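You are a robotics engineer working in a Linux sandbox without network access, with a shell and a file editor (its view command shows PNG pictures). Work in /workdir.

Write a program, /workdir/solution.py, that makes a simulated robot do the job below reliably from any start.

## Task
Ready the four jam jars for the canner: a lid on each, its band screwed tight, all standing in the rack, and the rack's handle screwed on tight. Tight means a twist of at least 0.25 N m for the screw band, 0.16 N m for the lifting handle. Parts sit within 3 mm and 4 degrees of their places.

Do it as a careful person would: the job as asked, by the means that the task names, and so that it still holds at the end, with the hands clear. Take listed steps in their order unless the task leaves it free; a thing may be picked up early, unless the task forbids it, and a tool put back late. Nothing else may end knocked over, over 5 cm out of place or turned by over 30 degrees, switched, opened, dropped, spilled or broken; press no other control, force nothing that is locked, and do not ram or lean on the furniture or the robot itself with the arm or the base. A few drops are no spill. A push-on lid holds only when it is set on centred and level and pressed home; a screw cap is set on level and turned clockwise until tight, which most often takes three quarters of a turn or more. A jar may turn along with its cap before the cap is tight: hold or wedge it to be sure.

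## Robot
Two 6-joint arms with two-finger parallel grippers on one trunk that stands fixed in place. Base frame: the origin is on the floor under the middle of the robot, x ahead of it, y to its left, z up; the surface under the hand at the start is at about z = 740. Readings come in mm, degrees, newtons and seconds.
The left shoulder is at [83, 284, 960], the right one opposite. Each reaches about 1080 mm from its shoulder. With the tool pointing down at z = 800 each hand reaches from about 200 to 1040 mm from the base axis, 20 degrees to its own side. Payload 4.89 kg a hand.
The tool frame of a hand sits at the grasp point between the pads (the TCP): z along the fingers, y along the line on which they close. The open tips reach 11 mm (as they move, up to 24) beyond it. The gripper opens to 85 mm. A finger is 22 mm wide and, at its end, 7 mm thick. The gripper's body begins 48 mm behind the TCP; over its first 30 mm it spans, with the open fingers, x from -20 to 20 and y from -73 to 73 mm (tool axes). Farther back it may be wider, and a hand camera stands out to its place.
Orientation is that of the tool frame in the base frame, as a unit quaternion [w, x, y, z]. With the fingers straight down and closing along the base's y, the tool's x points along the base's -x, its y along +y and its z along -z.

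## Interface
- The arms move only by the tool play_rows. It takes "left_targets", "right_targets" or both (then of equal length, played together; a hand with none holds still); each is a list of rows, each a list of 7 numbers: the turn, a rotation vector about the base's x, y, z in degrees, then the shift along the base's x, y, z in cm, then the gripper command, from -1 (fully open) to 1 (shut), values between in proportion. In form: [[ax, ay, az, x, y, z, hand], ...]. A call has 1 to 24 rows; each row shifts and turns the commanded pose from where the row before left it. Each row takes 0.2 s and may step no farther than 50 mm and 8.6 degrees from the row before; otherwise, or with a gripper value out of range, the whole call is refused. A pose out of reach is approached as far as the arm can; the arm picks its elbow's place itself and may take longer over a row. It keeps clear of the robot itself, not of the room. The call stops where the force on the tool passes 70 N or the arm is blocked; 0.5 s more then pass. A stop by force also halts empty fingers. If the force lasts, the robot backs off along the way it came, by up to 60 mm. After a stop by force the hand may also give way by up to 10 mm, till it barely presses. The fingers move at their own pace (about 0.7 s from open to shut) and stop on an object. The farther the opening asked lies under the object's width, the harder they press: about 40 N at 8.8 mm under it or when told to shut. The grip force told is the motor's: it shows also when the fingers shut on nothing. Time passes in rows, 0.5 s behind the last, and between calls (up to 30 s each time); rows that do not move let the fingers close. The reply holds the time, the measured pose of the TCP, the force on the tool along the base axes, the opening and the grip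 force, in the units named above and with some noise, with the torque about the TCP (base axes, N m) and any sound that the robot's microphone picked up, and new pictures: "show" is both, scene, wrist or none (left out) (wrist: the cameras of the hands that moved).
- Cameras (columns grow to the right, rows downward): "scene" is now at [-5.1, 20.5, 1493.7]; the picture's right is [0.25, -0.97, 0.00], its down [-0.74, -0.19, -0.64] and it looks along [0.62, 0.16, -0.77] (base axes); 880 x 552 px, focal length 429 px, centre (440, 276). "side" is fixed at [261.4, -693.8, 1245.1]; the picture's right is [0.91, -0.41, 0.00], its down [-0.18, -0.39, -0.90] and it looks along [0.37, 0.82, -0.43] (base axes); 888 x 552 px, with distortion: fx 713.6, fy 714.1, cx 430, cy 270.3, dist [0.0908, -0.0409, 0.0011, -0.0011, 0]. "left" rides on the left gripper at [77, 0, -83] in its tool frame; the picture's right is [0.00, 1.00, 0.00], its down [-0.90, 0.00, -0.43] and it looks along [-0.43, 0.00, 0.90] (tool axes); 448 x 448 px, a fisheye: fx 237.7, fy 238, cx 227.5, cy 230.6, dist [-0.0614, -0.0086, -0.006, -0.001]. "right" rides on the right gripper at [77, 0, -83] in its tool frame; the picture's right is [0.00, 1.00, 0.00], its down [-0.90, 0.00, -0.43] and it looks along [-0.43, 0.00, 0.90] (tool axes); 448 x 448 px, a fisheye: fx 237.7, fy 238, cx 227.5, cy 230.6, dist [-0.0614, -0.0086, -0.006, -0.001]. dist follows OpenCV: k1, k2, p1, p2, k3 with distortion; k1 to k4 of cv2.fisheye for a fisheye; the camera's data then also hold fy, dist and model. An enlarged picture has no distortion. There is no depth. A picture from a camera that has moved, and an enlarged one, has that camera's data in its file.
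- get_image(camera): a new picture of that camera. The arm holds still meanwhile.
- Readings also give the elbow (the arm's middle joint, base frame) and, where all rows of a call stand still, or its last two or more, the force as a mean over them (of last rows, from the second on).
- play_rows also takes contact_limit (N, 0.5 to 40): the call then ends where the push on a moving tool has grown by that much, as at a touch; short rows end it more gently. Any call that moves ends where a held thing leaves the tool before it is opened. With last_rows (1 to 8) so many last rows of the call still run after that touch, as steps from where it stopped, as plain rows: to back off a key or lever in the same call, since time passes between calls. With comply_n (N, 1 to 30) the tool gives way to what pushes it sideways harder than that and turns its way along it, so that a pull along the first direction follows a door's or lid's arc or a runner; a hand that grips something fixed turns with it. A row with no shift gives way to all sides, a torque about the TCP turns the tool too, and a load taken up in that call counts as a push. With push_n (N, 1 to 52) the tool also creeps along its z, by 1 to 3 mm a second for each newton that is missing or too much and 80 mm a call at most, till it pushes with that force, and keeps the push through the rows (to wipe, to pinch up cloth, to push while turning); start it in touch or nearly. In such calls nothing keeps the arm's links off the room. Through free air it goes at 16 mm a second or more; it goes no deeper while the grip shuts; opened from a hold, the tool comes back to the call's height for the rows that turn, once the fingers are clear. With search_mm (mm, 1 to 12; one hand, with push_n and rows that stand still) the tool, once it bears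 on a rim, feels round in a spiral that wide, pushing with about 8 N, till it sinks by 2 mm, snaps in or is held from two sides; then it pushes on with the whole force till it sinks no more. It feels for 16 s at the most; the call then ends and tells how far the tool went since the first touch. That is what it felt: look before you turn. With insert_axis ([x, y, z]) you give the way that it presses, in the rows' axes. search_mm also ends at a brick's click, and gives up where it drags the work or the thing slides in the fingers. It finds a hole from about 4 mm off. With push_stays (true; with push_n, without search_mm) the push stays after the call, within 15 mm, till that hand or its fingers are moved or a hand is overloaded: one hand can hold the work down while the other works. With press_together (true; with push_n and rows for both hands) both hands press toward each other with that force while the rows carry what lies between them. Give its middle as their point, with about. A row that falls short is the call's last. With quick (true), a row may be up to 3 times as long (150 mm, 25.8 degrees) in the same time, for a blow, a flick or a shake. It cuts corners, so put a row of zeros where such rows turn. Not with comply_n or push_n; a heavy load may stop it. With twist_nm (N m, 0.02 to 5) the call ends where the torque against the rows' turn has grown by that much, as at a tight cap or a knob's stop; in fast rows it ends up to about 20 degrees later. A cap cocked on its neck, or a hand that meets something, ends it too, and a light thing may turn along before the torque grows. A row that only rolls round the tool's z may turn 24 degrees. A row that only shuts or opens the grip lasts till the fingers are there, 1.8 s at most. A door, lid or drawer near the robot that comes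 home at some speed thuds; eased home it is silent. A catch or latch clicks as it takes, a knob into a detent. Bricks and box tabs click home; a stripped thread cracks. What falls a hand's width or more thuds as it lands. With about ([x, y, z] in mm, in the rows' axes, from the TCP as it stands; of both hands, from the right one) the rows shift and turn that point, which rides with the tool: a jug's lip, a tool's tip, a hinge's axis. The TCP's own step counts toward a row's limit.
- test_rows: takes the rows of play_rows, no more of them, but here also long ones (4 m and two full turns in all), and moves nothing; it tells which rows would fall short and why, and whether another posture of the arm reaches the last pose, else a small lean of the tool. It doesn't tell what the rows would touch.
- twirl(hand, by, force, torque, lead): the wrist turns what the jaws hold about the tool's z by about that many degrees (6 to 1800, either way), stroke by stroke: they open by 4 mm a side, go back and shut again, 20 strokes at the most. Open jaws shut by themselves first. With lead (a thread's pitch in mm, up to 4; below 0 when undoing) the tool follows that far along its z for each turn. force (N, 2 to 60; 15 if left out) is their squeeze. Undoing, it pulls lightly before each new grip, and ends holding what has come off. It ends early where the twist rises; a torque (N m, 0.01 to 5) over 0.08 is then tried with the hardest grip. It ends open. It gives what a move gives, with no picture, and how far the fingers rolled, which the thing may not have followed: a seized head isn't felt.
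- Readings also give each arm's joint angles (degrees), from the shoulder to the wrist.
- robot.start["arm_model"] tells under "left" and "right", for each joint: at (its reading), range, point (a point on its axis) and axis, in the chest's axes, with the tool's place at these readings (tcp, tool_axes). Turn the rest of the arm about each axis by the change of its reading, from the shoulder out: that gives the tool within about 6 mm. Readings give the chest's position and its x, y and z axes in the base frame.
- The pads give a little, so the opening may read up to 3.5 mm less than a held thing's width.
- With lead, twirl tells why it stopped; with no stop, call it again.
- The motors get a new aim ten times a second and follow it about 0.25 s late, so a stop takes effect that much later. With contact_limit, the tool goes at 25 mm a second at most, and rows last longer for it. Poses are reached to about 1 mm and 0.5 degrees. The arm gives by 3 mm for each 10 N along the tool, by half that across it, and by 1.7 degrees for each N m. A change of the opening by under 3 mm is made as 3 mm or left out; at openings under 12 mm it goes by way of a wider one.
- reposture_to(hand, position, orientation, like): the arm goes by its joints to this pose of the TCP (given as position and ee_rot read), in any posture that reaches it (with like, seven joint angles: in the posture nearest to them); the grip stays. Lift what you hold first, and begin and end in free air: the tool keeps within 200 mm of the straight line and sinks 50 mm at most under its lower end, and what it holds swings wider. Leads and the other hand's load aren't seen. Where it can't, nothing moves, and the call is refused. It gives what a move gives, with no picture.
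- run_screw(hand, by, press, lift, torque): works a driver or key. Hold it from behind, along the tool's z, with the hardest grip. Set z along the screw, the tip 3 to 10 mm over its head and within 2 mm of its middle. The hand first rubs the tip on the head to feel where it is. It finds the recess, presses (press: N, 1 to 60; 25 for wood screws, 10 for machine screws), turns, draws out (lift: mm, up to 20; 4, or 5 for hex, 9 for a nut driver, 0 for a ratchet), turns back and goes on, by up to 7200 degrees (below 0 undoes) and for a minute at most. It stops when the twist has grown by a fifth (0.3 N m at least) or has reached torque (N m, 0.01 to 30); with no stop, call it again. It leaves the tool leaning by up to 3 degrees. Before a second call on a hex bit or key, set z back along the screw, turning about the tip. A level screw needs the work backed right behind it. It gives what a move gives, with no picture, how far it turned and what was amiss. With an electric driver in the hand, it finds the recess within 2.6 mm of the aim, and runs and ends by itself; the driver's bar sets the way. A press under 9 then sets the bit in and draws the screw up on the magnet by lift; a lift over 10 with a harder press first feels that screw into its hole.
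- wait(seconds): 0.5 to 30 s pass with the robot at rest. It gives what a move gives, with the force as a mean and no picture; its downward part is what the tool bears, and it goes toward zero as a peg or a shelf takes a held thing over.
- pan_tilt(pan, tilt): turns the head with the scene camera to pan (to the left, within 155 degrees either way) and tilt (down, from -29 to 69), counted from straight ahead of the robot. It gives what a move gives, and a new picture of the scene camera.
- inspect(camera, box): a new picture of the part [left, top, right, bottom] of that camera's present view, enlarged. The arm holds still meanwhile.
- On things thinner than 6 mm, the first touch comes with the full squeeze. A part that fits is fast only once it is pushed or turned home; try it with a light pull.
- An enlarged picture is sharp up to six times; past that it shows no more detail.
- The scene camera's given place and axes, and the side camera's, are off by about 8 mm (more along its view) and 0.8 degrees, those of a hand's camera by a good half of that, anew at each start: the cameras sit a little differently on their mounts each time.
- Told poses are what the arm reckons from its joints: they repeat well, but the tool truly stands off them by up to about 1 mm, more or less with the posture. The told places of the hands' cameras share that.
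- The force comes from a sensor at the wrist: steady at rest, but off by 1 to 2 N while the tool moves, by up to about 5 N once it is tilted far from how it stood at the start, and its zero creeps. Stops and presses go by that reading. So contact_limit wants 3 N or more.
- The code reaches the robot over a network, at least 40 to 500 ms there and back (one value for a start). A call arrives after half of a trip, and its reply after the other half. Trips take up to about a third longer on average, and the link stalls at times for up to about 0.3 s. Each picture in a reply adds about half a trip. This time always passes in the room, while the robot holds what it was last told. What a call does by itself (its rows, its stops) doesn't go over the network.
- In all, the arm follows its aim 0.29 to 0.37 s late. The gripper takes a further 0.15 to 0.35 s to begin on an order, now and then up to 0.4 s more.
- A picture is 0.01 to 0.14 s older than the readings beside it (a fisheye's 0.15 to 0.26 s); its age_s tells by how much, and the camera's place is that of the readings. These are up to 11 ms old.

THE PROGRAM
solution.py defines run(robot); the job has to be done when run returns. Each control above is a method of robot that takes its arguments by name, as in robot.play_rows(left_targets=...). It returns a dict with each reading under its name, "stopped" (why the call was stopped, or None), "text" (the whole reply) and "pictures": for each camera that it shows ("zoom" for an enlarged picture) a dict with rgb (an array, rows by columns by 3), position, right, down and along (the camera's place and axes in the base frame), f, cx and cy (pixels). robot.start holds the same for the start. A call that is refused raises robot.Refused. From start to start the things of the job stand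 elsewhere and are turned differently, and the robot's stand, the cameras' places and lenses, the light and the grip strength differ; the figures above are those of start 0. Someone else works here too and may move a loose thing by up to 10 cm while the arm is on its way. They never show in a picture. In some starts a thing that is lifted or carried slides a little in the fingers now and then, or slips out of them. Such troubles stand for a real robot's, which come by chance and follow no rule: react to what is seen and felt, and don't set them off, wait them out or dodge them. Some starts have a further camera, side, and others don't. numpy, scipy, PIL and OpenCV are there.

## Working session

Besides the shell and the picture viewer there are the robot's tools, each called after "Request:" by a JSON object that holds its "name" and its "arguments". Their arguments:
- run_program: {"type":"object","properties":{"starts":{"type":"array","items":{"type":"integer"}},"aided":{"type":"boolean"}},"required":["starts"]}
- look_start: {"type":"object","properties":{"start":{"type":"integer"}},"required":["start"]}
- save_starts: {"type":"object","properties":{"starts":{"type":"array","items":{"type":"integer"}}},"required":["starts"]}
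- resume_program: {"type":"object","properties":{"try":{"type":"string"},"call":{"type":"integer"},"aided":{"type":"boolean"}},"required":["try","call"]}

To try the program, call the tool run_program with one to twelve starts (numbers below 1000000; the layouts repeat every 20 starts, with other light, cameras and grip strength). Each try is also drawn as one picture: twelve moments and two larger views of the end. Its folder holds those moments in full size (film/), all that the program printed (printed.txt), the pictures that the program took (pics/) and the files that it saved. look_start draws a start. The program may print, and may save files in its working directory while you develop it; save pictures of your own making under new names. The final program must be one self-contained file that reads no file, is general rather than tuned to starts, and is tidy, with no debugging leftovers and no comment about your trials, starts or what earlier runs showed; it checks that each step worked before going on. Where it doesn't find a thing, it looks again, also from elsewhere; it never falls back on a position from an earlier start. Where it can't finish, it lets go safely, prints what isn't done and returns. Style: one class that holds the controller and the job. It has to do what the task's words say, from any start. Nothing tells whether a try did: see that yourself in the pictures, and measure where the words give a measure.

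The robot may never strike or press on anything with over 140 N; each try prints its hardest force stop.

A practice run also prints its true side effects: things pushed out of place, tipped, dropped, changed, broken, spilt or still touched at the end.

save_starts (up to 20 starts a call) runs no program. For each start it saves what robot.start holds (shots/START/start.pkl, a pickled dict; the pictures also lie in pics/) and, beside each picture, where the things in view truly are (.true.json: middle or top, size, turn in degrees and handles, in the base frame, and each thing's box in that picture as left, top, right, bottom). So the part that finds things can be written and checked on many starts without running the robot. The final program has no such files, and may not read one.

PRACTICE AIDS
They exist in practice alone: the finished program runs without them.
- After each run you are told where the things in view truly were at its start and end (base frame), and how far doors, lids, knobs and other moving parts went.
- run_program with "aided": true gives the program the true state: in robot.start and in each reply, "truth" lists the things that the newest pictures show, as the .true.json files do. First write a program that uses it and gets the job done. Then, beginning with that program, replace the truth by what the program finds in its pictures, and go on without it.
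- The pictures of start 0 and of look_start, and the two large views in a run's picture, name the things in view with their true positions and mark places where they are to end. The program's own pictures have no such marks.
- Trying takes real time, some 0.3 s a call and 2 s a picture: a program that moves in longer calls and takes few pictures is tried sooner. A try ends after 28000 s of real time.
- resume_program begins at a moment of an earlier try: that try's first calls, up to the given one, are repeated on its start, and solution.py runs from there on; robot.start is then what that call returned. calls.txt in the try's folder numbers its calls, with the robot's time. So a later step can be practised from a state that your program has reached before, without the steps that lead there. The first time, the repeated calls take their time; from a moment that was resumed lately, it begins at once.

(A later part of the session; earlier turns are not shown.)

```bash
cd /workdir && cat dev/p0.py dev/p1.py dev/p2.py dev/p3.py
```

```text
"""Ready four jam jars for the canner with two arms.

Each jar is stood on a free spot of the table, gets its lid and its band, is held by one hand
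while the other screws the band tight, and is then stood in the rack. The rack's handle goes on
last. Everything is found with the hand cameras. Lengths are in mm, angles in degrees.
"""
from types import SimpleNamespace as Record

import cv2
import numpy as np
from scipy import ndimage
from scipy.optimize import least_squares
from scipy.spatial.transform import Rotation

TABLE = 740.0                       # height of the table top
BOARD = 9.0                         # thickness of the boards on it
UP = np.array([0.0, 0.0, 1.0])
DOWN = np.diag([-1.0, 1.0, -1.0])   # the tool with its fingers straight down
HANDS = ("left", "right")
OTHER = {"left": "right", "right": "left"}
SIDE = {"left": 1, "right": -1}


# ---------------------------------------------------------------- geometry

def unit(v):
    v = np.asarray(v, float)
    return v / (np.linalg.norm(v, axis=-1, keepdims=True) + 1e-12)


def turn(vector):
    """The matrix of a rotation vector."""
    return Rotation.from_rotvec(vector, degrees=True).as_matrix()


def turn_vector(matrix):
    return Rotation.from_matrix(matrix).as_rotvec(degrees=True)


def angle_between(a, b):
    return np.degrees(np.arccos(np.clip(np.sum(unit(a) * unit(b), -1), -1, 1)))


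def wrap(angle):
    return (angle + 180) % 360 - 180


def heading(angle):
    """Level unit vectors at these angles from the base's x."""
    a = np.radians(angle)
    return np.stack([np.cos(a), np.sin(a), np.zeros_like(a)], -1)


def across(axis):
    """Two unit vectors that make a right-handed frame with the axis; the first is level."""
    first = unit(np.cross(UP, axis) + [1e-6, 0, 0])
    return first, np.cross(axis, first)


def align(a, b):
    """The shortest rotation that takes direction a to direction b."""
    return turn(unit(np.cross(a, b)) * angle_between(a, b))


def down(yaw):
    return turn(UP * yaw) @ DOWN


def frame(place, axes):
    """One or many poses of a tool."""
    place = np.array(place, float)
    return Record(place=place, axes=np.broadcast_to(axes, place.shape + (3,)))


def shifted(tool, step):
    return frame(tool.place + step, tool.axes)


def dot(a, b):
    return np.sum(a * b, -1)


def ramp(value, low, high):
    return np.clip((value - low) / (high - low), 0, 1)


def level_distance(a, b):
    return np.linalg.norm(np.asarray(a)[..., :2] - np.asarray(b)[..., :2], axis=-1)


# ---------------------------------------------------------------- the gripper's shape

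def tip_reach(width):
    """How far the fingertips stand beyond the TCP at this opening."""
    return np.sqrt(57.15 ** 2 - (width / 2 - 5.4) ** 2) - 32.4


def gripper_boxes(width):
    """The hand as boxes (low corner, high corner) in its tool frame, fingers first."""
    tip, half = tip_reach(width), width / 2
    boxes = []
    for side in (-1, 1):
        for x, inner, outer, z0, z1 in ((11, half, half + 8, tip - 6, tip),
                                        (11, half, half + 15, tip - 39, tip - 6),
                                        (14, half + 4, half + 34, tip - 62, tip - 39)):
            y0, y1 = sorted((side * inner, side * outer))
            boxes.append(((-x, y0, z0), (x, y1, z1)))
    boxes += [((-19, -72, -96), (19, 72, -48)), ((-38, -38, -200), (38, 38, -96)),
              ((-56, -16, -126), (-33, 16, -88)), ((38, -7, -133), (70, 7, -108)), ((64, -16, -122), (101, 16, -87))]
    return np.array(boxes, float)


def box_points(box, spacing):
    """Points on the faces of a box, its corners among them."""
    lines = [np.linspace(low, high, 2 + int((high - low) / spacing)) for low, high in box.T]
    points = np.stack(np.meshgrid(*lines), -1).reshape(-1, 3)
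    return points[((points == box[0]) | (points == box[1])).any(1)]


# ---------------------------------------------------------------- pictures

def project(view, points):
    """Pixel columns and rows of points of the base frame."""
    v = (points - view.place) @ view.axes.T
    x, y, z = v[..., 0], v[..., 1], v[..., 2]
    if view.dist is None:
        scale = 1 / np.maximum(z, 1.0)
    else:
        radius = np.hypot(x, y) + 1e-9
        theta = np.minimum(np.arctan2(radius, z), 1.3)
        k, t = view.dist, theta * theta
        scale = theta * (1 + t * (k[0] + t * (k[1] + t * (k[2] + t * k[3])))) / radius
    return np.stack([x * scale, y * scale], -1) * view.focal + view.centre


def sample(image, pixels):
    """The image's values at these pixels; zero outside."""
    flat = pixels.reshape(-1, 2).astype(np.float32)
    count = len(flat)
    flat = np.concatenate([flat, np.zeros((-count % 512, 2), np.float32)]).reshape(-1, 512, 2)
    values = cv2.remap(image, flat, None, cv2.INTER_LINEAR, borderMode=cv2.BORDER_CONSTANT)
    return values.reshape(-1, *image.shape[2:])[:count].reshape(pixels.shape[:-1] + image.shape[2:])


def mount(view, fix):
    """Correct the told place and axes of a view's camera by a turn and a shift in its own frame."""
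    view.axes = turn(fix[:3]).T @ view.told_axes
    view.place = view.told_place + fix[3:] @ view.told_axes


def camera(picture, fix):
    """The geometry of a picture."""
    u, _, vt = np.linalg.svd(np.array([picture["right"], picture["down"], picture["along"]], float))
    view = Record(told_axes=u @ vt, told_place=np.array(picture["position"], float), size=picture["rgb"].shape[1::-1],
                  focal=np.array([picture["f"], picture.get("fy", picture["f"])]),
                  centre=np.array([picture["cx"], picture["cy"]]) - 0.5,
                  dist=np.array(picture["dist"]) if picture.get("model") == "fisheye" else None)
    mount(view, fix)
    return view


def make_view(picture, hand, tool, width, fix, wood=None, covers=()):
    """A hand camera's picture with its geometry, the part not covered by anything, and its colours."""
    view = camera(picture, fix)
    view.hand, view.edges = hand, {}
    rgb = picture["rgb"].astype(np.float32)
    free = np.ones(rgb.shape[:2], np.uint8)
    if view.dist is not None:
        rows, columns = np.indices(free.shape)
        free[np.hypot(columns - view.centre[0], rows - view.centre[1]) > 0.93 * view.focal[0]] = 0
    covers = list(covers)
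    for box in gripper_boxes(width)[:7] + np.array([[-1.5], [1.5]]):
        cuts = np.linspace(box[0, 1], box[1, 1], 2 + int((box[1, 1] - box[0, 1]) // 20))
        for box[0, 1], box[1, 1] in zip(cuts, cuts[1:]):
            covers.append(tool.place + box_points(box, 1000) @ tool.axes.T)
    for points in covers:
        pixels = np.clip(project(view, points), -9000, 9000)
        cv2.fillConvexPoly(free, cv2.convexHull(pixels.astype(np.int32)), 0)
    view.free = free.astype(np.float32)
    grain = max(0.7, view.focal[0] / 900)
    view.smooth = cv2.GaussianBlur(rgb, (0, 0), grain)
    light = np.log(view.smooth + 8)
    view.tones = np.dstack([light.mean(2), light[..., 0] - light[..., 2],
                            2 * light[..., 1] - light[..., 0] - light[..., 2]])
    if wood is None:
        tones = view.tones[free > 0]
        tones = tones[(tones[:, 1] > 0.2) & (np.abs(tones[:, 2]) < 0.2)]
        wood = np.median(tones[tones[:, 0] >= np.median(tones[:, 0])], 0) if len(tones) else np.zeros(3)
    view.wood = wood
    bright, warm, hue = np.moveaxis(view.tones - wood.astype(np.float32), -1, 0)
    red, gold = ramp(-hue, 0.10, 0.30), ramp(hue, 0.05, 0.17) * ramp(warm, -0.25, -0.1)
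    grey = ramp(-warm, 0.14, 0.26) * (1 - red) * (1 - gold)
    planes = dict(red=red, gold=gold, grey=grey, red_or_grey=np.maximum(red, grey), red_or_gold=np.maximum(red, gold),
                  white=grey * ramp(bright, -0.25, 0.05), dark=grey * ramp(-bright, 0.3, 0.65),
                  wood=(1 - red) * (1 - gold) * (1 - grey) * ramp(bright, -1.3, -0.9),
                  pale=ramp(-warm, -0.2, 0.03))
    view.colours = {name: (plane * view.free).astype(np.float32) for name, plane in planes.items()}
    return view


def vote(views, colour, points):
    """The share of the views that show this colour at each point; near views count for more."""
    total, weight = 0.0, 1e-9
    for view in views:
        pixels = project(view, points)
        nearness = (300 / np.linalg.norm(points - view.place, axis=-1)) ** 2
        total = total + nearness * sample(view.colours[colour], pixels)
        weight = weight + nearness * sample(view.free, pixels)
    return total / (weight + 0.15)


# ---------------------------------------------------------------- the shapes of the things

# Round things about their middle. Their solids are cylinders along the axis: radius, from, to.
# Their circles show as edges: radius, height, the way that their outside faces along the axis
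# (0 for a hole), how much they count, and whether the thing's colour ends there.
SHAPES = {
    "jar": Record(colour="red", solids=[(23, -41, -34), (27.8, -34, 21), (24.2, 21, 33.5)],
                  circles=[(23, -41, -1, 0.7, 0), (27.8, -34, -1, 1, 1), (27.8, 21, 1, 1, 1), (24.2, 33.5, 1, 1, 1),
                           (24.2, 41, 1, 0.6, 0), (20, 40, 0, 0.4, 0)]),
    "lid": Record(colour="grey", solids=[(24.3, 2, 4.3), (18, -5, 2)],
                  circles=[(24.3, 4.3, 1, 1, 1), (24.3, 2, -1, 1, 1), (19.7, 0.5, -1, 1.5, 1), (17.8, -5, -1, 0.5, 0)]),
    "band": Record(colour="gold", solids=[(28.5, -8.5, 4), (27.3, 4, 9)],
                   circles=[(27.3, 9, 1, 1, 1), (28.6, -8.5, -1, 1, 1), (19.4, 9, 0, 1.5, 1), (25.5, -8.5, 0, 1, 0)]),
    "handle": Record(colour="grey", solids=[(15.8, 44, 58.5), (5, -46, 44), (11, -61.5, -46)],
                     circles=[(15.8, 58.5, 1, 1, 1), (15.8, 44, -1, 1, 1), (11, -46, 1, 1, 1), (11, -61.5, -1, 1, 1)]),
    "rack": Record(colour="grey"),
    "post": Record(solids=[(13, -18, -5)]),
}
LID_SEAT, BAND_REST, BAND_SEAT = 41.0, 45.0, 39.0       # heights of their middles over the jar's
RACK_HALF, RACK_PLATE, RING_OFFSET, RING_TOP = 85.0, 8.0, 45.0, 33.0
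HANDLE_REST, HANDLE_SEAT = 85.0, 82.0                   # heights of its middle over the rack's foot


def topped(part, height, colour):
    """The shape of a jar with a lid or a band on top."""
    jar, top = SHAPES["jar"], SHAPES[part]
    return Record(colour=colour, solids=jar.solids + [(r, low + height, high + height) for r, low, high in top.solids],
                  circles=jar.circles[:3] + [(r, z + height, *rest) for r, z, *rest in top.circles[:3]])


SHAPES.update(lidded=topped("lid", LID_SEAT, "red_or_grey"), banded=topped("band", BAND_REST, "red_or_gold"),
              closed=topped("band", BAND_SEAT, "red_or_gold"))
JARS = ("jar", "lidded", "banded", "closed")


def ring_places(rack):
    """The middles of the four jars when they stand in the rack."""
    sides = np.array([rack.axis, np.cross(UP, rack.axis)])
    return rack.centre + RING_OFFSET * np.array([[1, 1], [1, -1], [-1, -1], [-1, 1]]) @ sides + (RACK_PLATE + 41) * UP


def rims(thing, grow=0.0):
    """For each solid of a round thing, points round its two ends."""
    circle = heading(np.arange(0, 360, 22.5))[:, :2] @ np.array(across(thing.axis))
    return [np.vstack([thing.centre + (radius + grow) * circle + z * thing.axis for z in (low - grow, high + grow)])
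            for radius, low, high in SHAPES[thing.kind].solids]


def round_outline(shape, centres, axes, eye):
    """Edge points of round things seen from the eye: places, tangents, outward normals, lengths."""
    towards = eye - centres
    eye_height = np.sum(towards * axes, -1, keepdims=True)
    radial = towards - eye_height * axes
    eye_radius = np.linalg.norm(radial, axis=-1, keepdims=True) + 1e-6
    first = unit(radial + 1e-6 * across(axes)[0])
    frame = np.stack([first, np.cross(axes, first), axes], 1)
    parts = []
    for radius, height, facing, weight, painted in shape.circles:
        count = int(radius * 0.6) + 9
        phi = (np.arange(count) + 0.5) * 2 * np.pi / count + 0 * eye_radius
        cos, sin, one = np.cos(phi), np.sin(phi), np.ones_like(phi)
        outward = (cos, sin, facing * one) if facing else (-cos, -sin, 0 * one)
        parts.append((radius * cos, radius * sin, height * one, -sin, cos, 0 * one, *outward,
                      weight * 2 * np.pi * radius / count * one, painted * one))
    for radius, low, high in shape.solids:
        count = int((high - low) / 8) + 1
        height = low + (np.arange(count) + 0.5) * (high - low) / count + 0 * eye_radius
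        one = np.ones_like(height)
        cos = np.minimum(radius / eye_radius, 1) * one
        for sin in (np.sqrt(1 - cos ** 2), -np.sqrt(1 - cos ** 2)):
            parts.append((radius * cos, radius * sin, height, 0 * one, 0 * one, one, cos, sin, 0 * one,
                          (high - low) / count * (cos < 1), one))
    table = np.concatenate([np.stack(part, -1) for part in parts], 1)
    x, y, z, length = table[..., 0], table[..., 1], table[..., 2], table[..., 9]
    dx, dy, dz = eye_radius - x, -y, eye_height - z + 1e-9
    nearest = -(x * dx + y * dy) / (dx * dx + dy * dy + 1e-9)
    for radius, low, high in shape.solids:
        a, b = (low + 0.05 - z) / dz, (high - 0.05 - z) / dz
        enter, leave = np.maximum(np.minimum(a, b), 0), np.maximum(a, b)
        t = np.clip(nearest, enter, leave)
        length = length * ~((leave > enter) & (np.hypot(x + t * dx, y + t * dy) < radius - 0.02))
    return (centres[:, None] + table[..., :3] @ frame, table[..., 3:6] @ frame, table[..., 6:9] @ frame,
            length, table[..., 10])


def rack_outline(centres, axes, eye):
    """The same for the rack's plate, rings and stud; its centre lies on the table and its axis along a side."""
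    rows = []
    for quarter in range(4):
        out, along = heading(90 * quarter), heading(90 * quarter + 90)
        rows += [[*(RACK_HALF * out + step * along), *along, *out, 10, 1] for step in np.linspace(-78, 78, 16)]
        for middle, radius, height, count in ((RING_OFFSET * (out + along), 30, RING_TOP, 12),
                                              (RING_OFFSET * (out + along), 32.7, RING_TOP, 12), (0, 12, 20, 3)):
            for angle in 90 * quarter + np.arange(count) * (360 if np.any(middle) else 90) / count:
                rows.append([*(middle + radius * heading(angle) + height * UP), *heading(angle + 90), *heading(angle), 6, 0])
    table = np.array(rows)
    frame = np.stack([axes, np.cross(UP, axes), UP + 0 * axes], 1)
    points, tangents, normals = (table[:, i:i + 3] @ frame for i in (0, 3, 6))
    points = points + centres[:, None]
    far_side = (dot(normals, eye - points) < 0) * table[:, 10]
    return points + RACK_PLATE * far_side[..., None] * UP, tangents, normals, table[:, 9], table[:, 10]


def outline(kind, centres, axes, view):
    """A thing's edges in a picture: pixels, outward normals there, their lengths, and the places."""
    if kind == "rack":
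        points, tangents, normals, length, painted = rack_outline(centres, axes, view.place)
    else:
        points, tangents, normals, length, painted = round_outline(SHAPES[kind], centres, axes, view.place)
    pixels = project(view, points)
    step = project(view, points + tangents) - pixels
    sight = unit(points - view.place)
    side = np.cross(tangents, sight)
    sign = np.sign(np.sum(side * normals, -1))[..., None]
    outward = unit(np.stack([step[..., 1], -step[..., 0]], -1)) * sign
    return Record(points=points, pixels=pixels, outward=outward, painted=painted,
                  length=length * np.linalg.norm(side, axis=-1))


# ---------------------------------------------------------------- fitting shapes to pictures

SLIDE = np.eye(6)[:2]
SHIFT = np.eye(6)[:3]
SLIDE_AND_TURN = np.eye(6)[[0, 1, 5]] * [1, 1, 1, 1, 1, 0.6]


def any_way(thing):
    """The five ways in which a round thing can move, as rows of a shift and a turn."""
    turns = np.array(across(thing.axis)) * (1.0 if thing.kind == "handle" else 2.0)
    pivot = thing.axis * (22 if thing.kind in JARS else 0)
    return np.vstack([SHIFT, np.hstack([np.cross(pivot, np.radians(turns)), turns])])


def moved(thing, ways, amounts):
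    """Centres and axes of the thing after these amounts of each way to move."""
    motion = np.atleast_2d(amounts) @ ways
    return thing.centre + motion[:, :3], unit(thing.axis + np.cross(np.radians(motion[:, 3:]), thing.axis))


def pose(kind, centre, axis=UP, score=0.0):
    return Record(kind=kind, centre=np.array(centre, float), axis=unit(axis), score=score)


def pixels_per_mm(view, point):
    return view.focal[0] / np.linalg.norm(point - view.place)


def edge_image(view, colour, blur):
    """Per pixel: the doubled angle of any edge, and the way in which the colour fades."""
    blur = 2 ** (round(2 * np.log2(max(blur, 0.7))) / 2)
    if (colour, blur) not in view.edges:
        inner = cv2.erode(view.free, np.ones((5, 5)))
        tones = cv2.GaussianBlur(view.tones, (0, 0), max(0.3, 0.3 * blur))
        gx, gy = (cv2.Sobel(tones, -1, *d) / 8 for d in ((1, 0), (0, 1)))
        floor = (0.035 / max(1, 0.4 * blur)) ** 2
        norm = inner / ((gx * gx + gy * gy).sum(2) + floor)
        paint = cv2.GaussianBlur(view.colours[colour], (0, 0), 0.7)
        planes = [(gx * gx - gy * gy).sum(2) * norm, 2 * (gx * gy).sum(2) * norm]
        planes += [-cv2.Sobel(paint, -1, *d) / 8 * inner * 2.5 * np.hypot(blur, 1) for d in ((1, 0), (0, 1))]
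        view.edges[colour, blur] = cv2.GaussianBlur(np.dstack(planes).astype(np.float32), (0, 0), blur)
    return view.edges[colour, blur]


def likeness(kind, centres, axes, views, blur):
    """How well each pose matches the edges and the colour in the views, at a blur given in mm."""
    total = 0.0
    for view in views:
        line = outline(kind, centres, axes, view)
        found = sample(edge_image(view, SHAPES[kind].colour, blur * pixels_per_mm(view, centres[0])), line.pixels)
        nx, ny = line.outward[..., 0], line.outward[..., 1]
        edge = (nx * nx - ny * ny) * found[..., 0] + 2 * nx * ny * found[..., 1]
        paint = nx * found[..., 2] + ny * found[..., 3]
        total = total + np.sum(line.length * (edge + line.painted * paint), 1) / np.sqrt(line.length.sum(1) * 300)
    return total / len(views)


def search(thing, views, ways, spread, finest=0.8):
    """The best pose near a guess, by drawing poses from an ever narrower cloud."""
    random = np.random.default_rng(0)
    count = 40 + 24 * len(ways)
    while True:
        blur = max(0.45 * spread, finest)
        amounts = random.normal(0, spread, (count, len(ways)))
        amounts[0] = 0
        scores = likeness(thing.kind, *moved(thing, ways, amounts), views, blur)
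        best = np.argsort(-scores)[:count // 16]
        (centre,), (axis,) = moved(thing, ways, np.average(amounts[best], 0, np.arange(len(best), 0, -1) ** 2))
        thing = pose(thing.kind, centre, axis, scores[best[0]])
        spread *= 0.72
        if spread < finest:
            return thing


def measure(thing, view, reach):
    """For each visible point of the outline, the sharpest edge within reach and its weight."""
    line = outline(thing.kind, thing.centre[None], thing.axis[None], view)
    pixels, normal, length, points = line.pixels[0], line.outward[0], line.length[0], line.points[0]
    use = (length > 0) & (sample(view.free, pixels) > 0.99)
    if not use.any():
        return None
    pixels, normal, scale = pixels[use], normal[use], pixels_per_mm(view, thing.centre)
    offsets = np.linspace(-1.3, 1.3, 21) * max(reach * scale, 1.5)
    sideways = normal[:, None, ::-1] * [1, -1] * max(1.0, scale)
    line = pixels[:, None] + offsets[:, None] * normal[:, None]
    strip = sum(sample(view.smooth, line + k * sideways) for k in (-1, 0, 1)) / 3
    change = np.linalg.norm(np.gradient(strip, offsets, axis=1), axis=-1)
    change *= (sample(view.free, line) > 0.99) / (strip.mean((1, 2))[:, None] + 30)
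    peak = 1 + np.argmax((change * np.exp(-0.5 * np.linspace(-1.2, 1.2, 21) ** 2))[:, 1:-1], 1)
    before, at, after = (change[np.arange(len(peak)), peak + k] for k in (-1, 0, 1))
    bend = np.minimum(before - 2 * at + after, -1e-9)
    gap = offsets[peak] + np.clip((before - after) / (2 * bend), -1.5, 1.5) * (offsets[1] - offsets[0])
    full = length[use] * min(scale, 3)
    return Record(view=view, arms=points[use] - thing.centre, normal=normal, scale=scale, full=full.sum(),
                  target=pixels + gap[:, None] * normal,
                  weight=full * ramp(at - np.percentile(change, 25, axis=1), 0.012, 0.06))


def gaps(edges, points):
    """How far (mm) the measured edges lie outside these points."""
    return np.sum((edges.target - project(edges.view, points)) * edges.normal, -1) / edges.scale


def snap(thing, views, ways, reaches=(2.5, 1.5, 1.0)):
    """Polish a pose by pulling its outline onto the edges; its score is the share that fits."""
    steps = 0.1 * np.vstack([np.zeros(6), ways])[:, None]
    for reach in reaches:
        found = [edges for edges in (measure(thing, view, reach) for view in views) if edges]
        if not found:
            return pose(thing.kind, thing.centre, thing.axis)
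        table = np.hstack([gaps(e, thing.centre + e.arms + steps[..., :3] + np.cross(np.radians(steps[..., 3:]), e.arms))
                           for e in found])
        gap, slope, weight = table[0], 10 * (table[0] - table[1:]), np.concatenate([e.weight for e in found])
        amounts = np.zeros(len(ways))
        for _ in range(6):
            trust = weight / (1 + ((gap - amounts @ slope) / (0.5 * reach)) ** 2)
            amounts = np.linalg.solve((slope * trust) @ slope.T + 0.5 * np.eye(len(ways)), slope @ (trust * gap))
        (centre,), (axis,) = moved(thing, ways, amounts)
        thing = pose(thing.kind, centre, axis, trust.sum() / sum(e.full for e in found))
    return thing


def sees(view, point, radius):
    """The share of a level disc about the point that the view shows."""
    return sample(view.free, project(view, point + radius * heading(np.arange(0, 360, 30)))).mean()


def lid_edges(lid, views):
    """The edges of a level lid in each of the views that show it whole."""
    found = [(search(search(lid, [view], SLIDE, 7, 2), [view], SHIFT, 3), view) for view in views
             if sees(view, lid.centre, 30) > 0.99 and np.linalg.norm(lid.centre - view.place) < 450]
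    edges = [measure(snap(fit, [view], SHIFT), view, 1.2) for fit, view in found if fit.score > 0.6]
    return Record(centre=lid.centre, edges=[e for e in edges if e])


def calibrate(lids):
    """The turn and shift of a hand camera on its mount with which its views agree on the lids."""
    def errors(x):
        misses = [x[:3] / 0.5, x[3:6] / [4, 4, 8], x[6:7], x[7:] / 20]
        for lid, slide in zip(lids, x[7:].reshape(-1, 2) @ np.eye(3)[:2]):
            for e in lid.edges:
                mount(e.view, x[:6])
                misses.append((gaps(e, lid.centre + slide + e.arms) - x[6] / e.scale) * np.sqrt(e.weight / 30) / 0.3)
        return np.concatenate(misses)

    return least_squares(errors, np.zeros(7 + 2 * len(lids)), loss="soft_l1", f_scale=0.7).x[:6]


def locate(thing, views):
    """A thing's exact pose from near views; its score tells how well it matches them."""
    if thing.kind == "rack":
        best, ways = search(thing, views, SLIDE_AND_TURN, 4, 0.6), SLIDE_AND_TURN
    else:
        best = search(thing, views, any_way(thing), 4, 0.5)
        ways = any_way(best)
        if abs(best.axis[2]) > 0.9:
            level = search(pose(thing.kind, thing.centre, best.axis * UP), views, SHIFT, 4, 0.5)
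            if level.score > best.score - 0.1:
                best, ways = snap(level, views, SHIFT, (1.5, 1.0)), SHIFT
                best.score = level.score
                rest = rest_height(best)
                if abs(rest - best.centre[2]) < 4:
                    sight = best.centre - views[0].place
                    best.centre, ways = best.centre + sight * (rest - best.centre[2]) / sight[2], SLIDE
    fit = snap(best, views, ways, (1.5, 1.0, 0.7))
    return pose(thing.kind, fit.centre, fit.axis, best.score)


def lowest(kind, axis):
    """How far below its middle a round thing reaches with this axis."""
    return max(radius * np.hypot(*axis[:2]) - height * axis[2]
               for radius, *ends in SHAPES[kind].solids for height in ends)


def rest_height(thing):
    """The nearest height at which a level thing can rest: on the table, a board, a post or the rack."""
    supports = {"lid": (0, BOARD, 21), "closed": (0, RACK_PLATE)}.get(thing.kind, (0, BOARD))
    heights = TABLE + lowest(thing.kind, thing.axis) + np.array(supports)
    return heights[np.argmin(np.abs(heights - thing.centre[2]))]
```

```bash
cd /workdir && cat dev/p4.py dev/p5.py
```

```text
# ---------------------------------------------------------------- finding things

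CELL = 4.0                          # side of a cell of the maps of the table
ROOM = (np.array([100.0, -750.0]), np.array([1400.0, 1000.0]))
LEAST_SCORE = dict(rack=0.7, closed=0.7, banded=0.7, lidded=0.8, jar=0.75, lid=0.9, band=0.65, handle=0.55)


def grid(z=TABLE):
    xs, ys = (np.arange(low, high, CELL) for low, high in zip(*ROOM))
    return np.stack([*np.meshgrid(xs, ys, indexing="ij"), np.full((len(xs), len(ys)), z)], -1)


def look_up(plane, points):
    """A map's values under these points."""
    cells = np.clip(np.round((points[..., :2] - ROOM[0]) / CELL).astype(int), 0, np.array(plane.shape) - 1)
    return plane[cells[..., 0], cells[..., 1]]


def ring_mean(plane, inner, outer):
    """The mean of a map over a ring about each cell."""
    steps = np.arange(-int(outer / CELL), int(outer / CELL) + 1) * CELL
    radius = np.hypot(*np.meshgrid(steps, steps))
    kernel = ((radius >= inner) & (radius <= outer)).astype(np.float32)
    return cv2.filter2D(plane.astype(np.float32), -1, kernel / kernel.sum(), borderType=cv2.BORDER_REPLICATE)


def peaks(score, least, spacing):
    """The cells at which the score is highest within the spacing, best first."""
    top = (score >= ndimage.maximum_filter(score, 2 * int(spacing / CELL) + 1)) & (score > least)
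    return sorted(zip(*np.nonzero(top)), key=lambda cell: -score[cell])


def rectangles(plane, size, rim, yaws, least):
    """Rectangles that are brighter in a map than what lies round them: cell, yaw and score of each."""
    steps = np.arange(-1, 1.001, 1 / int(0.75 * max(size) / CELL + 5)) * int(0.75 * max(size) / CELL + 5) * CELL
    offsets = np.stack(np.meshgrid(steps, steps, indexing="ij"), -1)
    scores = []
    for yaw in yaws:
        depth = np.min(np.array(size) / 2 - np.abs(offsets @ turn(UP * yaw)[:2, :2]), -1)
        inside, outside = ((depth > 0) & (depth < rim)), ((depth < 0) & (depth > -16))
        kernel = inside / inside.sum() - outside / outside.sum()
        scores.append(cv2.filter2D(plane.astype(np.float32), -1, kernel, borderType=cv2.BORDER_REPLICATE))
    best, which = np.max(scores, 0), np.argmax(scores, 0)
    return [(cell, yaws[which[cell]], best[cell]) for cell in peaks(best, least, 0.7 * min(size))]


def best_views(views, point, radius, count):
    """The nearest of the views that show most of what is round the point."""
    worth = [sees(view, point, radius) ** 2 * pixels_per_mm(view, point) for view in views]
    return [views[i] for i in np.argsort(worth)[::-1][:count] if worth[i] > 0.3 * max(worth)]


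def sightings(kind, views):
    """Places where the views' colours hint at a thing of this kind, best first."""
    def share(colour, height):
        return vote(views, colour, grid(TABLE + height))

    if kind == "rack":
        found = rectangles(share("grey", 8), (2 * RACK_HALF,) * 2, 60, np.arange(0, 90, 5), 0.35)
        return [pose(kind, grid()[cell], heading(yaw), score) for cell, yaw, score in found]
    if kind in JARS:
        red = share("red", 40) if kind == "jar" else np.maximum(share("red", 28), share("white", 86))
        layers = {40: ring_mean(red, 0, 24) - 1.2 * ring_mean(red, 52, 64)}
    elif kind == "band":
        golds = {height: share("gold", height + 5) for height in (17, 86)}
        layers = {height: ring_mean(gold, 19, 29) - 0.3 * ring_mean(gold, 0, 10) - ring_mean(gold, 38, 48)
                  for height, gold in golds.items()}
    elif kind == "lid":
        layers = {height - 5: ring_mean(share("white", height), 0, 20) - ring_mean(share("grey", height), 30, 40)
                  for height in (14, 31, 88)}
    else:
        darks = {height: share("dark", height) for height in (24, 110)}
        layers = {height: ring_mean(dark, 0, 12) - ring_mean(dark, 24, 34) for height, dark in darks.items()}
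    found = [pose(kind, grid(TABLE + height)[cell], UP, score[cell])
             for height, score in layers.items() for cell in peaks(score, 0.17, 24)]
    return sorted(found, key=lambda thing: -thing.score)


def lids_on_posts(views):
    """Roughly where the lids lie on their posts, for cameras that are not calibrated yet."""
    lids = []
    for hint in sightings("lid", views):
        if 20 < hint.centre[2] - TABLE < 40 and hint.score > 0.4:
            lids.append(hint)
    return lids[:4]


def attitudes(hint):
    """The ways in which a thing that was sighted might stand, lean or lie."""
    kind = hint.kind
    tilts = {"jar": (0, 17, 35, 60, 90), "closed": (0, 17, 35, 60, 90), "band": (0, 15, 90, 180), "lid": (0, 180),
             "handle": (0,) if hint.centre[2] > TABLE + 60 else (75, 88, 100, 112)}.get(kind, (0,))
    guesses = []
    for tilt in tilts:
        count = int(1 + (36 if kind == "handle" else 18) * np.sin(np.radians(tilt)) + 4 * (0 < tilt < 180))
        for azimuth in np.arange(count) * 360 / count:
            axis = np.sin(np.radians(tilt)) * heading(azimuth) + np.cos(np.radians(tilt)) * UP
            centre = hint.centre + axis * {"lid": 0, "band": 0, "handle": -51}.get(kind, 5)
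            if kind not in ("lid", "handle") and hint.centre[2] < TABLE + 60:
                centre[2] = TABLE + BOARD / 2 + lowest(kind, axis)
            guesses.append(pose(kind, centre, axis))
    return guesses


def recognise(hint, views, as_it_is=0):
    """The pose that best explains a sighting."""
    views = best_views(views, hint.centre, 90 if hint.kind == "rack" else 40, 5)
    if not views:
        return pose(hint.kind, hint.centre, hint.axis)
    if hint.kind == "rack":
        return search(hint, views, SLIDE_AND_TURN, 5)
    if as_it_is:
        return search(hint, views, any_way(hint), as_it_is)
    guesses = attitudes(hint)
    shifts = np.random.default_rng(0).normal(0, 5, (12, 3)) * [1, 1, 0.6]
    for guess in guesses:
        scores = likeness(guess.kind, guess.centre + shifts, guess.axis + 0 * shifts, views, 3.0)
        guess.centre, guess.score = guess.centre + shifts[np.argmax(scores)], scores.max()
    chosen = []
    for guess in sorted(guesses, key=lambda thing: -thing.score):
        if len(chosen) < 3 and all(angle_between(guess.axis, other.axis) > 30 for other in chosen):
            chosen.append(guess)
    if not any(guess is guesses[0] for guess in chosen):
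        chosen.append(guesses[0])
    return max((search(guess, views, any_way(guess), 5) for guess in chosen), key=lambda thing: thing.score)


def identify(views, room, wanted, known):
    """The wanted numbers of things of each kind, from the views and from where they were last seen."""
    found, inland = [], ndimage.distance_transform_edt(room.table) * CELL

    def taken(thing, others):
        hosts = {"rack": (), "lid": JARS[1:], "band": JARS[2:]}.get(thing.kind, JARS)
        return any(distance_to(other, thing.centre) < 4 for other in others if other.kind in (thing.kind, *hosts))

    def likeliest(things):
        """The table's edge is easily taken for a thing, and so is what a near look has disproved."""
        return sorted(things, key=lambda thing: 0.25 * (look_up(inland, thing.centre) < 30) - thing.score + 0.3 * sum(
            other.kind == thing.kind and level_distance(other.centre, thing.centre) < 20 for other in room.disproved))

    for kind, count in wanted.items():
        options = [recognise(thing, views, as_it_is=3) for thing in known if thing.kind == kind]
        for option in options:
            option.score += 0.1
        hints = [hint for hint in sightings(kind, views) if look_up(room.table, hint.centre)] if count else []
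        tries = count + (5 if kind == "handle" else 3)
        for hint in likeliest(hints):
            if tries and not taken(hint, found + [option for option in options if option.score > 1.1]):
                options.append(recognise(hint, views))
                tries -= 1
        for option in likeliest(options):
            if count and option.score > LEAST_SCORE[kind] and not taken(option, found):
                found.append(option)
                count -= 1
    return found


def map_room(views):
    """Where the table is bare, and how high the boards, the walls and the standing card are."""
    cells = grid()
    wood = vote(views, "wood", cells)
    labels, _ = ndimage.label(ndimage.distance_transform_edt(ring_mean(wood, 0, 6) > 0.6) * CELL > 20)
    core = labels == 1 + np.argmax(np.bincount(labels.ravel())[1:])
    grown = ndimage.distance_transform_edt(~np.pad(core, 40)) * CELL < 150
    table = ndimage.distance_transform_edt(grown)[40:-40, 40:-40] * CELL > 130
    height = np.where(table, TABLE, 0.0)
    pale = vote(views, "pale", cells + BOARD * UP)
    pale = np.where(wood > 0.6, pale, np.median(pale[core]) + 0.15)
    bare = table & (wood > 0.6)
    for cell, yaw, _ in rectangles(pale, (320, 345), 16, np.arange(0, 180, 3), 0.1)[:2]:
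        depth = np.min([160, 172.5] - np.abs((cells - cells[cell])[..., :2] @ turn(UP * yaw)[:2, :2]), -1)
        height[depth > 0] = TABLE + BOARD
        bare &= np.abs(depth) > 3
    # What is not table and has table before it, seen from the robot, is a wall or a leaning card.
    grey = vote(views, "grey", cells) > 0.4
    behind = ~table & (np.cumsum(table, 0) > 0)
    beside = ~table & ~table.any(0) & (grey.sum(0) > 25)
    back = np.percentile([len(column) - np.argmax(column[::-1]) for column in table.T if column.any()], 75)
    depth = np.cumsum(behind, 0) * CELL
    height = np.where(behind, TABLE + 1.5 * depth, height)
    height[behind & (np.arange(len(cells)) > back)[:, None] | beside] = 2000
    coarse = ndimage.maximum_filter(height, 3)[::3, ::3]
    levels = TABLE + 3 * CELL * np.arange(70)
    space = ndimage.distance_transform_edt((coarse[..., None] < levels) | (coarse[..., None] <= TABLE + BOARD))
    return Record(table=table, bare=bare, floor=ndimage.maximum_filter(np.clip(height, TABLE, TABLE + BOARD), 3),
                  space=((space - 0.5) * 3 * CELL).astype(np.float32), failed=[], disproved=[])


# ---------------------------------------------------------------- the arms and the space round them

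LINK = 56.0                         # radius of the balls that cover an arm


def shoulder(hand):
    return np.array([60.0, 420.0 * SIDE[hand], 960.0])


def posture(hand, tool):
    """For poses of the tool: the wrist's roll, the least angle to a joint's limit, and points along the arm."""
    side, base, x, z = SIDE[hand], shoulder(hand), tool.axes[..., 0], tool.axes[..., 2]
    wrist = tool.place - 242 * z
    swing = np.degrees(np.arctan2(wrist[..., 1] - base[1], wrist[..., 0] - base[0])
                       + side * np.arcsin(134 / np.maximum(level_distance(wrist, base), 135)))
    ahead, inward = heading(swing), heading(swing - 90 * side)
    link = side * unit(np.cross(inward, z))
    knuckle = wrist - 100 * link
    out, up = dot(knuckle - base, ahead), knuckle[..., 2] - base[2]
    fold = np.arccos(np.clip((out ** 2 + up ** 2 - 425 ** 2 - 392 ** 2) / (2 * 425 * 392), -1, 1))
    lift = np.arctan2(out, up) - np.arctan2(392 * np.sin(fold), 425 + 392 * np.cos(fold))
    elbow = base + 425 * (np.sin(lift)[..., None] * ahead + np.cos(lift)[..., None] * UP)
    fold, lift = np.degrees(fold), np.degrees(lift)
    pitch = (lift + fold + 166 - np.degrees(np.arctan2(dot(link, ahead), link[..., 2]))) % 360 - 76
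    bend = angle_between(z, inward)
    roll = side * np.degrees(np.arctan2(dot(np.cross(link, x), z), -dot(link, x)))
    margin = np.min([fold - 12, 150 - fold, lift + 85, 102 - lift, pitch + 56, 263 - pitch,
                     bend - 12, 168 - bend, 170 - np.abs(roll)], 0)
    end = knuckle - 127 * inward
    points = [elbow + share * (end - elbow) for share in np.linspace(1, 0, 8)]
    points += [elbow + 134 * inward + share * (base - elbow) for share in (0, 0.2, 0.4)]
    points += [(end + knuckle) / 2, knuckle, (knuckle + wrist) / 2, wrist, wrist + 40 * z]
    return Record(roll=roll, margin=margin, points=np.stack(points, -2))


def hull(*widths):
    """Points that cover the hand at these openings, each with the room that it wants: rows of x, y, z, room."""
    boxes = gripper_boxes(max(widths))
    parts = [(box, 9, 0) for box in boxes[[0, 3]]] + [(box, 13, 0) for box in boxes[[1, 4]]]
    parts += [(box, 9, 0) for box in gripper_boxes(min(widths))[[0, 3]]]
    parts += [(box, 20, 4) for box in boxes[[2, 5, 6, 8, 9, 10]]]
    rows = [[*point, room] for box, spacing, room in parts for point in box_points(box, spacing)]
    return np.array(rows + [[0, 0, z, 43] for z in (-115, -140, -165)])


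def beyond(*excess):
    """The distance to a box from how far a point lies beyond its faces; below zero inside."""
    return np.linalg.norm(np.maximum(excess, 0), axis=0) + np.minimum(np.max(excess, 0), 0)


def distance_to(thing, points):
    offset = points - thing.centre
    if thing.kind == "rack":
        x, y, z = np.moveaxis(np.abs(offset @ np.array([thing.axis, np.cross(UP, thing.axis), UP]).T), -1, 0)
        return np.min([beyond(x - RACK_HALF, y - RACK_HALF, z - RACK_PLATE), beyond(np.hypot(x, y) - 12, z - 21),
                       beyond(np.abs(np.hypot(x - RING_OFFSET, y - RING_OFFSET) - 31.5) - 2, z - RING_TOP),
                       beyond(np.hypot(x, y) - 4, z - RING_TOP)], 0)
    height = offset @ thing.axis
    radial = np.linalg.norm(offset - height[..., None] * thing.axis, axis=-1)
    solids = SHAPES[thing.kind].solids + [(24.5, 33, 41)] * (thing.kind == "jar")
    return np.min([beyond(radial - radius, low - height, height - high) for radius, low, high in solids], 0)


def clearance(hand, tools, points, room, things, other):
    """For a row of tool poses, how far the hull's points and the arm keep from everything (-50 out of reach)."""
    arm = posture(hand, tools)
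    result, reached = np.full(len(tools.place), -50.0), arm.margin > -4
    if not reached.any():
        return result
    links = arm.points[reached]
    wants = np.concatenate([points[:, 3], np.full(links.shape[1], LINK)])
    body = tools.place[reached, None] + points[:, :3] @ tools.axes[reached].transpose(0, 2, 1)
    body = np.concatenate([body, links], 1)
    cells = (body - [*ROOM[0], TABLE]) / (3 * CELL)
    gap = ndimage.map_coordinates(room.space, np.moveaxis(cells, -1, 0), order=1, mode="nearest").astype(float)
    for thing in things:
        near = level_distance(body, thing.centre) < (220 if thing.kind == "rack" else 160)
        near &= body[..., 2] < thing.centre[2] + 170
        gap[near] = np.minimum(gap[near], distance_to(thing, body[near]))
    # The robot's trunk, the other hand and its arm, and the hand's own forearm.
    gap = np.minimum(gap, beyond(body[..., 0] - 150, np.abs(body[..., 1]) - 300, body[..., 2] - 1000))
    near = np.linalg.norm(body - other.place, axis=-1) < 330
    local = (body[near] - other.place) @ other.axes
    for low, high in gripper_boxes(72):
        gap[near] = np.minimum(gap[near], beyond(*np.maximum(low - local, local - high).T))
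    for ball in posture(OTHER[hand], other).points:
        gap = np.minimum(gap, np.linalg.norm(body - ball, axis=-1) - LINK - 25 - 0.75 * wants)
    for ball in np.moveaxis(links[:, :5], 1, 0):
        own = np.linalg.norm(body[:, :len(points) - 3] - ball[:, None], axis=-1) - 44
        gap[:, :len(points) - 3] = np.minimum(gap[:, :len(points) - 3], own)
    # The table's height is known well, so that a little room over it counts for more.
    over = body[..., 2] - look_up(room.floor, body)
    result[reached] = np.minimum(gap - wants, 3 * (over - wants)).min(1)
    return result


def blend(start, goal, step, long_way=False):
    """The poses from one to another, a row apart; what is upright in the hand at both ends stays so."""
    change = goal.axes @ start.axes.T
    yaw = wrap(2 * np.degrees(np.arctan2(*Rotation.from_matrix(change).as_quat()[2:])))
    tilt = turn_vector(turn(-yaw * UP) @ change)
    yaw -= 360 * np.sign(yaw) * long_way
    count = int(1 + max(np.linalg.norm(goal.place - start.place) / step, np.hypot(yaw, np.linalg.norm(tilt)) / 8.2))
    shares = np.arange(1, count + 1)[:, None] / count
    return frame(start.place + shares * (goal.place - start.place), turn(shares * yaw * UP) @ turn(shares * tilt) @ start.axes)


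def joined(*paths):
    return frame(np.concatenate([path.place.reshape(-1, 3) for path in paths]),
                 np.concatenate([path.axes.reshape(-1, 3, 3) for path in paths]))


def one_of(tools, index):
    return frame(tools.place[index], tools.axes[index])


def routes(hand, start, goal):
    """Ways from one pose to another, the lowest and straightest first."""
    upright = [frame(end.place, align(end.axes[:, 2], -UP) @ end.axes) for end in (start, goal)]
    for pull, straighten in ((0, False), (0, True), (70, False), (70, True)):
        for height in (0, 840, 870, 900, 940, 990, 1050):
            if 0 < height < min(start.place[2], goal.place[2]) + 10:
                continue
            ends = []
            for end in upright if straighten else (start, goal):
                inward = unit((shoulder(hand) + [400, 0, 0] - end.place) * [1, 1, 0])
                ends.append(shifted(end, max(height - end.place[2], 0) * UP + pull * inward))
            for long_way in (False, True):
                legs = [(start, ends[0], 25, False), (*ends, 40, long_way), (ends[1], goal, 14, False)]
                yield joined(start, *(blend(*leg) for leg in legs if np.abs(leg[0].place - leg[1].place).max() > 0.1
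                                      or np.abs(leg[0].axes - leg[1].axes).max() > 0.002))


# ---------------------------------------------------------------- ways to take hold of things

# A grip closes on this width at a height on the thing's axis, with the fingertips that much deeper.
# The tool leans away from the axis by one of the leans, and comes in along its z from a way back.
def grip_kind(width, height, depth, back, leans, shut=0):
    return Record(width=width, height=height, depth=depth, back=back, leans=np.array(leans, float), shut=shut)


HOLD = grip_kind(56, 6, 7, 60, (81, 72))
GRIPS = {
    "jar": [grip_kind(56, 8, 12, 62, (0, 15, -15, 30, -30, 45, -45, 60, 70, -70, 90, -90, 110, -110, 125, -125))],
    "lidded": [grip_kind(56, 8, 12, 66, (0, 15, 30, 45, 60))],
    "banded": [HOLD],
    "closed": [grip_kind(57, 37, 6, 28, (0, 12, -12, 25, -25)), grip_kind(56, 0, 10, 62, (60, 70, 90, -90, 110, -110))],
    "lid": [grip_kind(48.6, 3, 4, 16, (0, 8, -8, 16, -16), shut=41), grip_kind(48.6, 1, 2.5, 16, (180,), shut=41)],
    "band": [grip_kind(57, 2, depth, 24, (0, 10, -10, 20, -20, 32, -32)) for depth in (7, 3)]
            + [grip_kind(57, 0, 0.5, 38, (45, -45)), grip_kind(57, -2, 6, 24, (180, 165, 195))],
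    "handle": [grip_kind(32, 52, 10, 30, (0,))] + [grip_kind(10, height, 6, 34, (45, 55, 65, 90, -90))
                                                    for height in (10, -12, 24)],
}
ROLLS = np.arange(0, 360, 15)


def grasps(thing, grip, leans, rolls):
    """The poses of the tool in this grip, for each lean and each roll about the thing's axis."""
    lean, roll = (a.reshape(-1, 1) for a in np.meshgrid(np.radians(leans), np.radians(rolls), indexing="ij"))
    first, second = across(thing.axis)
    radial = np.cos(roll) * first + np.sin(roll) * second
    z = np.sin(lean) * radial - np.cos(lean) * thing.axis
    x = np.cos(lean) * radial + np.sin(lean) * thing.axis
    place = thing.centre + grip.height * thing.axis + (grip.depth - tip_reach(grip.width)) * z
    return frame(place, np.stack([x, np.cross(z, x), z], -1))


def parking(hand):
    return frame([390, 400 * SIDE[hand], 1010], DOWN)


def rate(hand, thing, grip, room, things):
    """The grasps of a thing and their worth, by lean and roll; below zero they can't be made."""
    tools = grasps(thing, grip, grip.leans, ROLLS)
    z, points = tools.axes[..., 2], hull(grip.width, grip.width + 14)
    margin = np.min([posture(hand, shifted(tools, step)).margin for step in (0, -grip.back * z, 35 * UP)], 0)
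    gap = np.where((margin > 0) & (z[:, 2] < -0.15), 15.0, -50.0)
    idle = shifted(parking(OTHER[hand]), [20, 25 * SIDE[hand], 0])
    for share in (0, 0.5, 1):
        good = gap > 0
        gap[good] = np.minimum(gap[good], clearance(hand, one_of(shifted(tools, -share * grip.back * z), good), points,
                                                    room, things, idle))
    eye = tools.place + tools.axes @ [77, 0, -190]
    sight = thing.centre + np.linspace(0.1, 0.5, 7)[:, None, None] * (eye - thing.centre)
    sight = np.min([distance_to(other, sight).min(0) for other in things if other.kind != "rack"] + [35 + 0 * gap], 0)
    worth = (20 + gap + 0.2 * np.minimum(margin, 20) + 0.1 * sight + 6 * -z[:, 2]
             - 14 * np.abs(tools.axes[:, 2, 1]) - 0.03 * np.repeat(np.abs(grip.leans), len(ROLLS)))
    for failed in room.failed:
        alike = (level_distance(tools.place, failed.place) < 25) & (np.abs(tools.axes[..., 1] @ failed.axes[:, 1]) > 0.8)
        worth = np.where(alike, 0.7 * worth, worth)
    return tools, np.where(gap > 1.5, worth, -100).reshape(len(grip.leans), -1)


def widest_sweep(hand, thing, grip, room, things, other):
    """The pose from which the hand can turn a thing farthest clockwise, and how far."""
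    tools = grasps(thing, grip, [0], np.arange(720, 0, -5))
    free = clearance(hand, one_of(tools, slice(72)), hull(grip.width, grip.width + 12), room, things, other) > 2.5
    runs, count = ndimage.label(np.tile(free, 2) & (posture(hand, tools).margin > 0))
    if not count:
        return None, 0
    run = np.nonzero(runs == 1 + np.argmax(np.bincount(runs)[1:]))[0]
    return one_of(tools, run[0]), 5 * (min(len(run), 60) - 1)


def plan_hold(jar, room, things):
    """How one hand can hold a standing jar from the side while the other turns its band."""
    options = []
    for hand in HANDS:
        tools, worth = rate(hand, jar, HOLD, room, things)
        for index in np.nonzero((worth.ravel() > 0) & (tools.axes[:, 1, 2] * SIDE[hand] < -0.6))[0]:
            tool = one_of(tools, index)
            _, sweep = widest_sweep(OTHER[hand], pose("band", jar.centre + (BAND_REST - 3) * UP), GRIPS["band"][0],
                                    room, things, tool)
            ease = min(posture(hand, shifted(tool, -125 * tool.axes[:, 2])).margin, 10)
            if sweep >= 70:
                options.append(Record(hand=hand, tool=tool, lean=HOLD.leans[index // len(ROLLS)],
                                      roll=ROLLS[index % len(ROLLS)], sweep=sweep,
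                                      worth=worth.ravel()[index] + 0.05 * sweep + 0.3 * ease))
    return max(options, key=lambda option: option.worth, default=None)


def free_spots(room, things):
    """Bare places on the table that both hands reach, the roomiest first and well apart."""
    cells = grid()
    space = np.minimum(ndimage.distance_transform_edt(room.table) * CELL + 40,
                       ndimage.distance_transform_edt(room.bare) * CELL + 70)
    for thing in things:
        space = np.minimum(space, level_distance(cells, thing.centre) - 80 * (thing.kind == "rack"))
    for hand in HANDS:
        space[posture(hand, frame(cells + 110 * UP, down(0))).margin < 8] = 0
    score = np.where(space > 105, np.minimum(space, 150) - 0.05 * (cells[..., 0] + np.abs(cells[..., 1])), 0)
    spots = []
    while score.max() > 0 and len(spots) < 12:
        spots.append(cells[np.unravel_index(np.argmax(score), score.shape)])
        score[level_distance(cells, spots[-1]) < 45] = 0
    return spots
```

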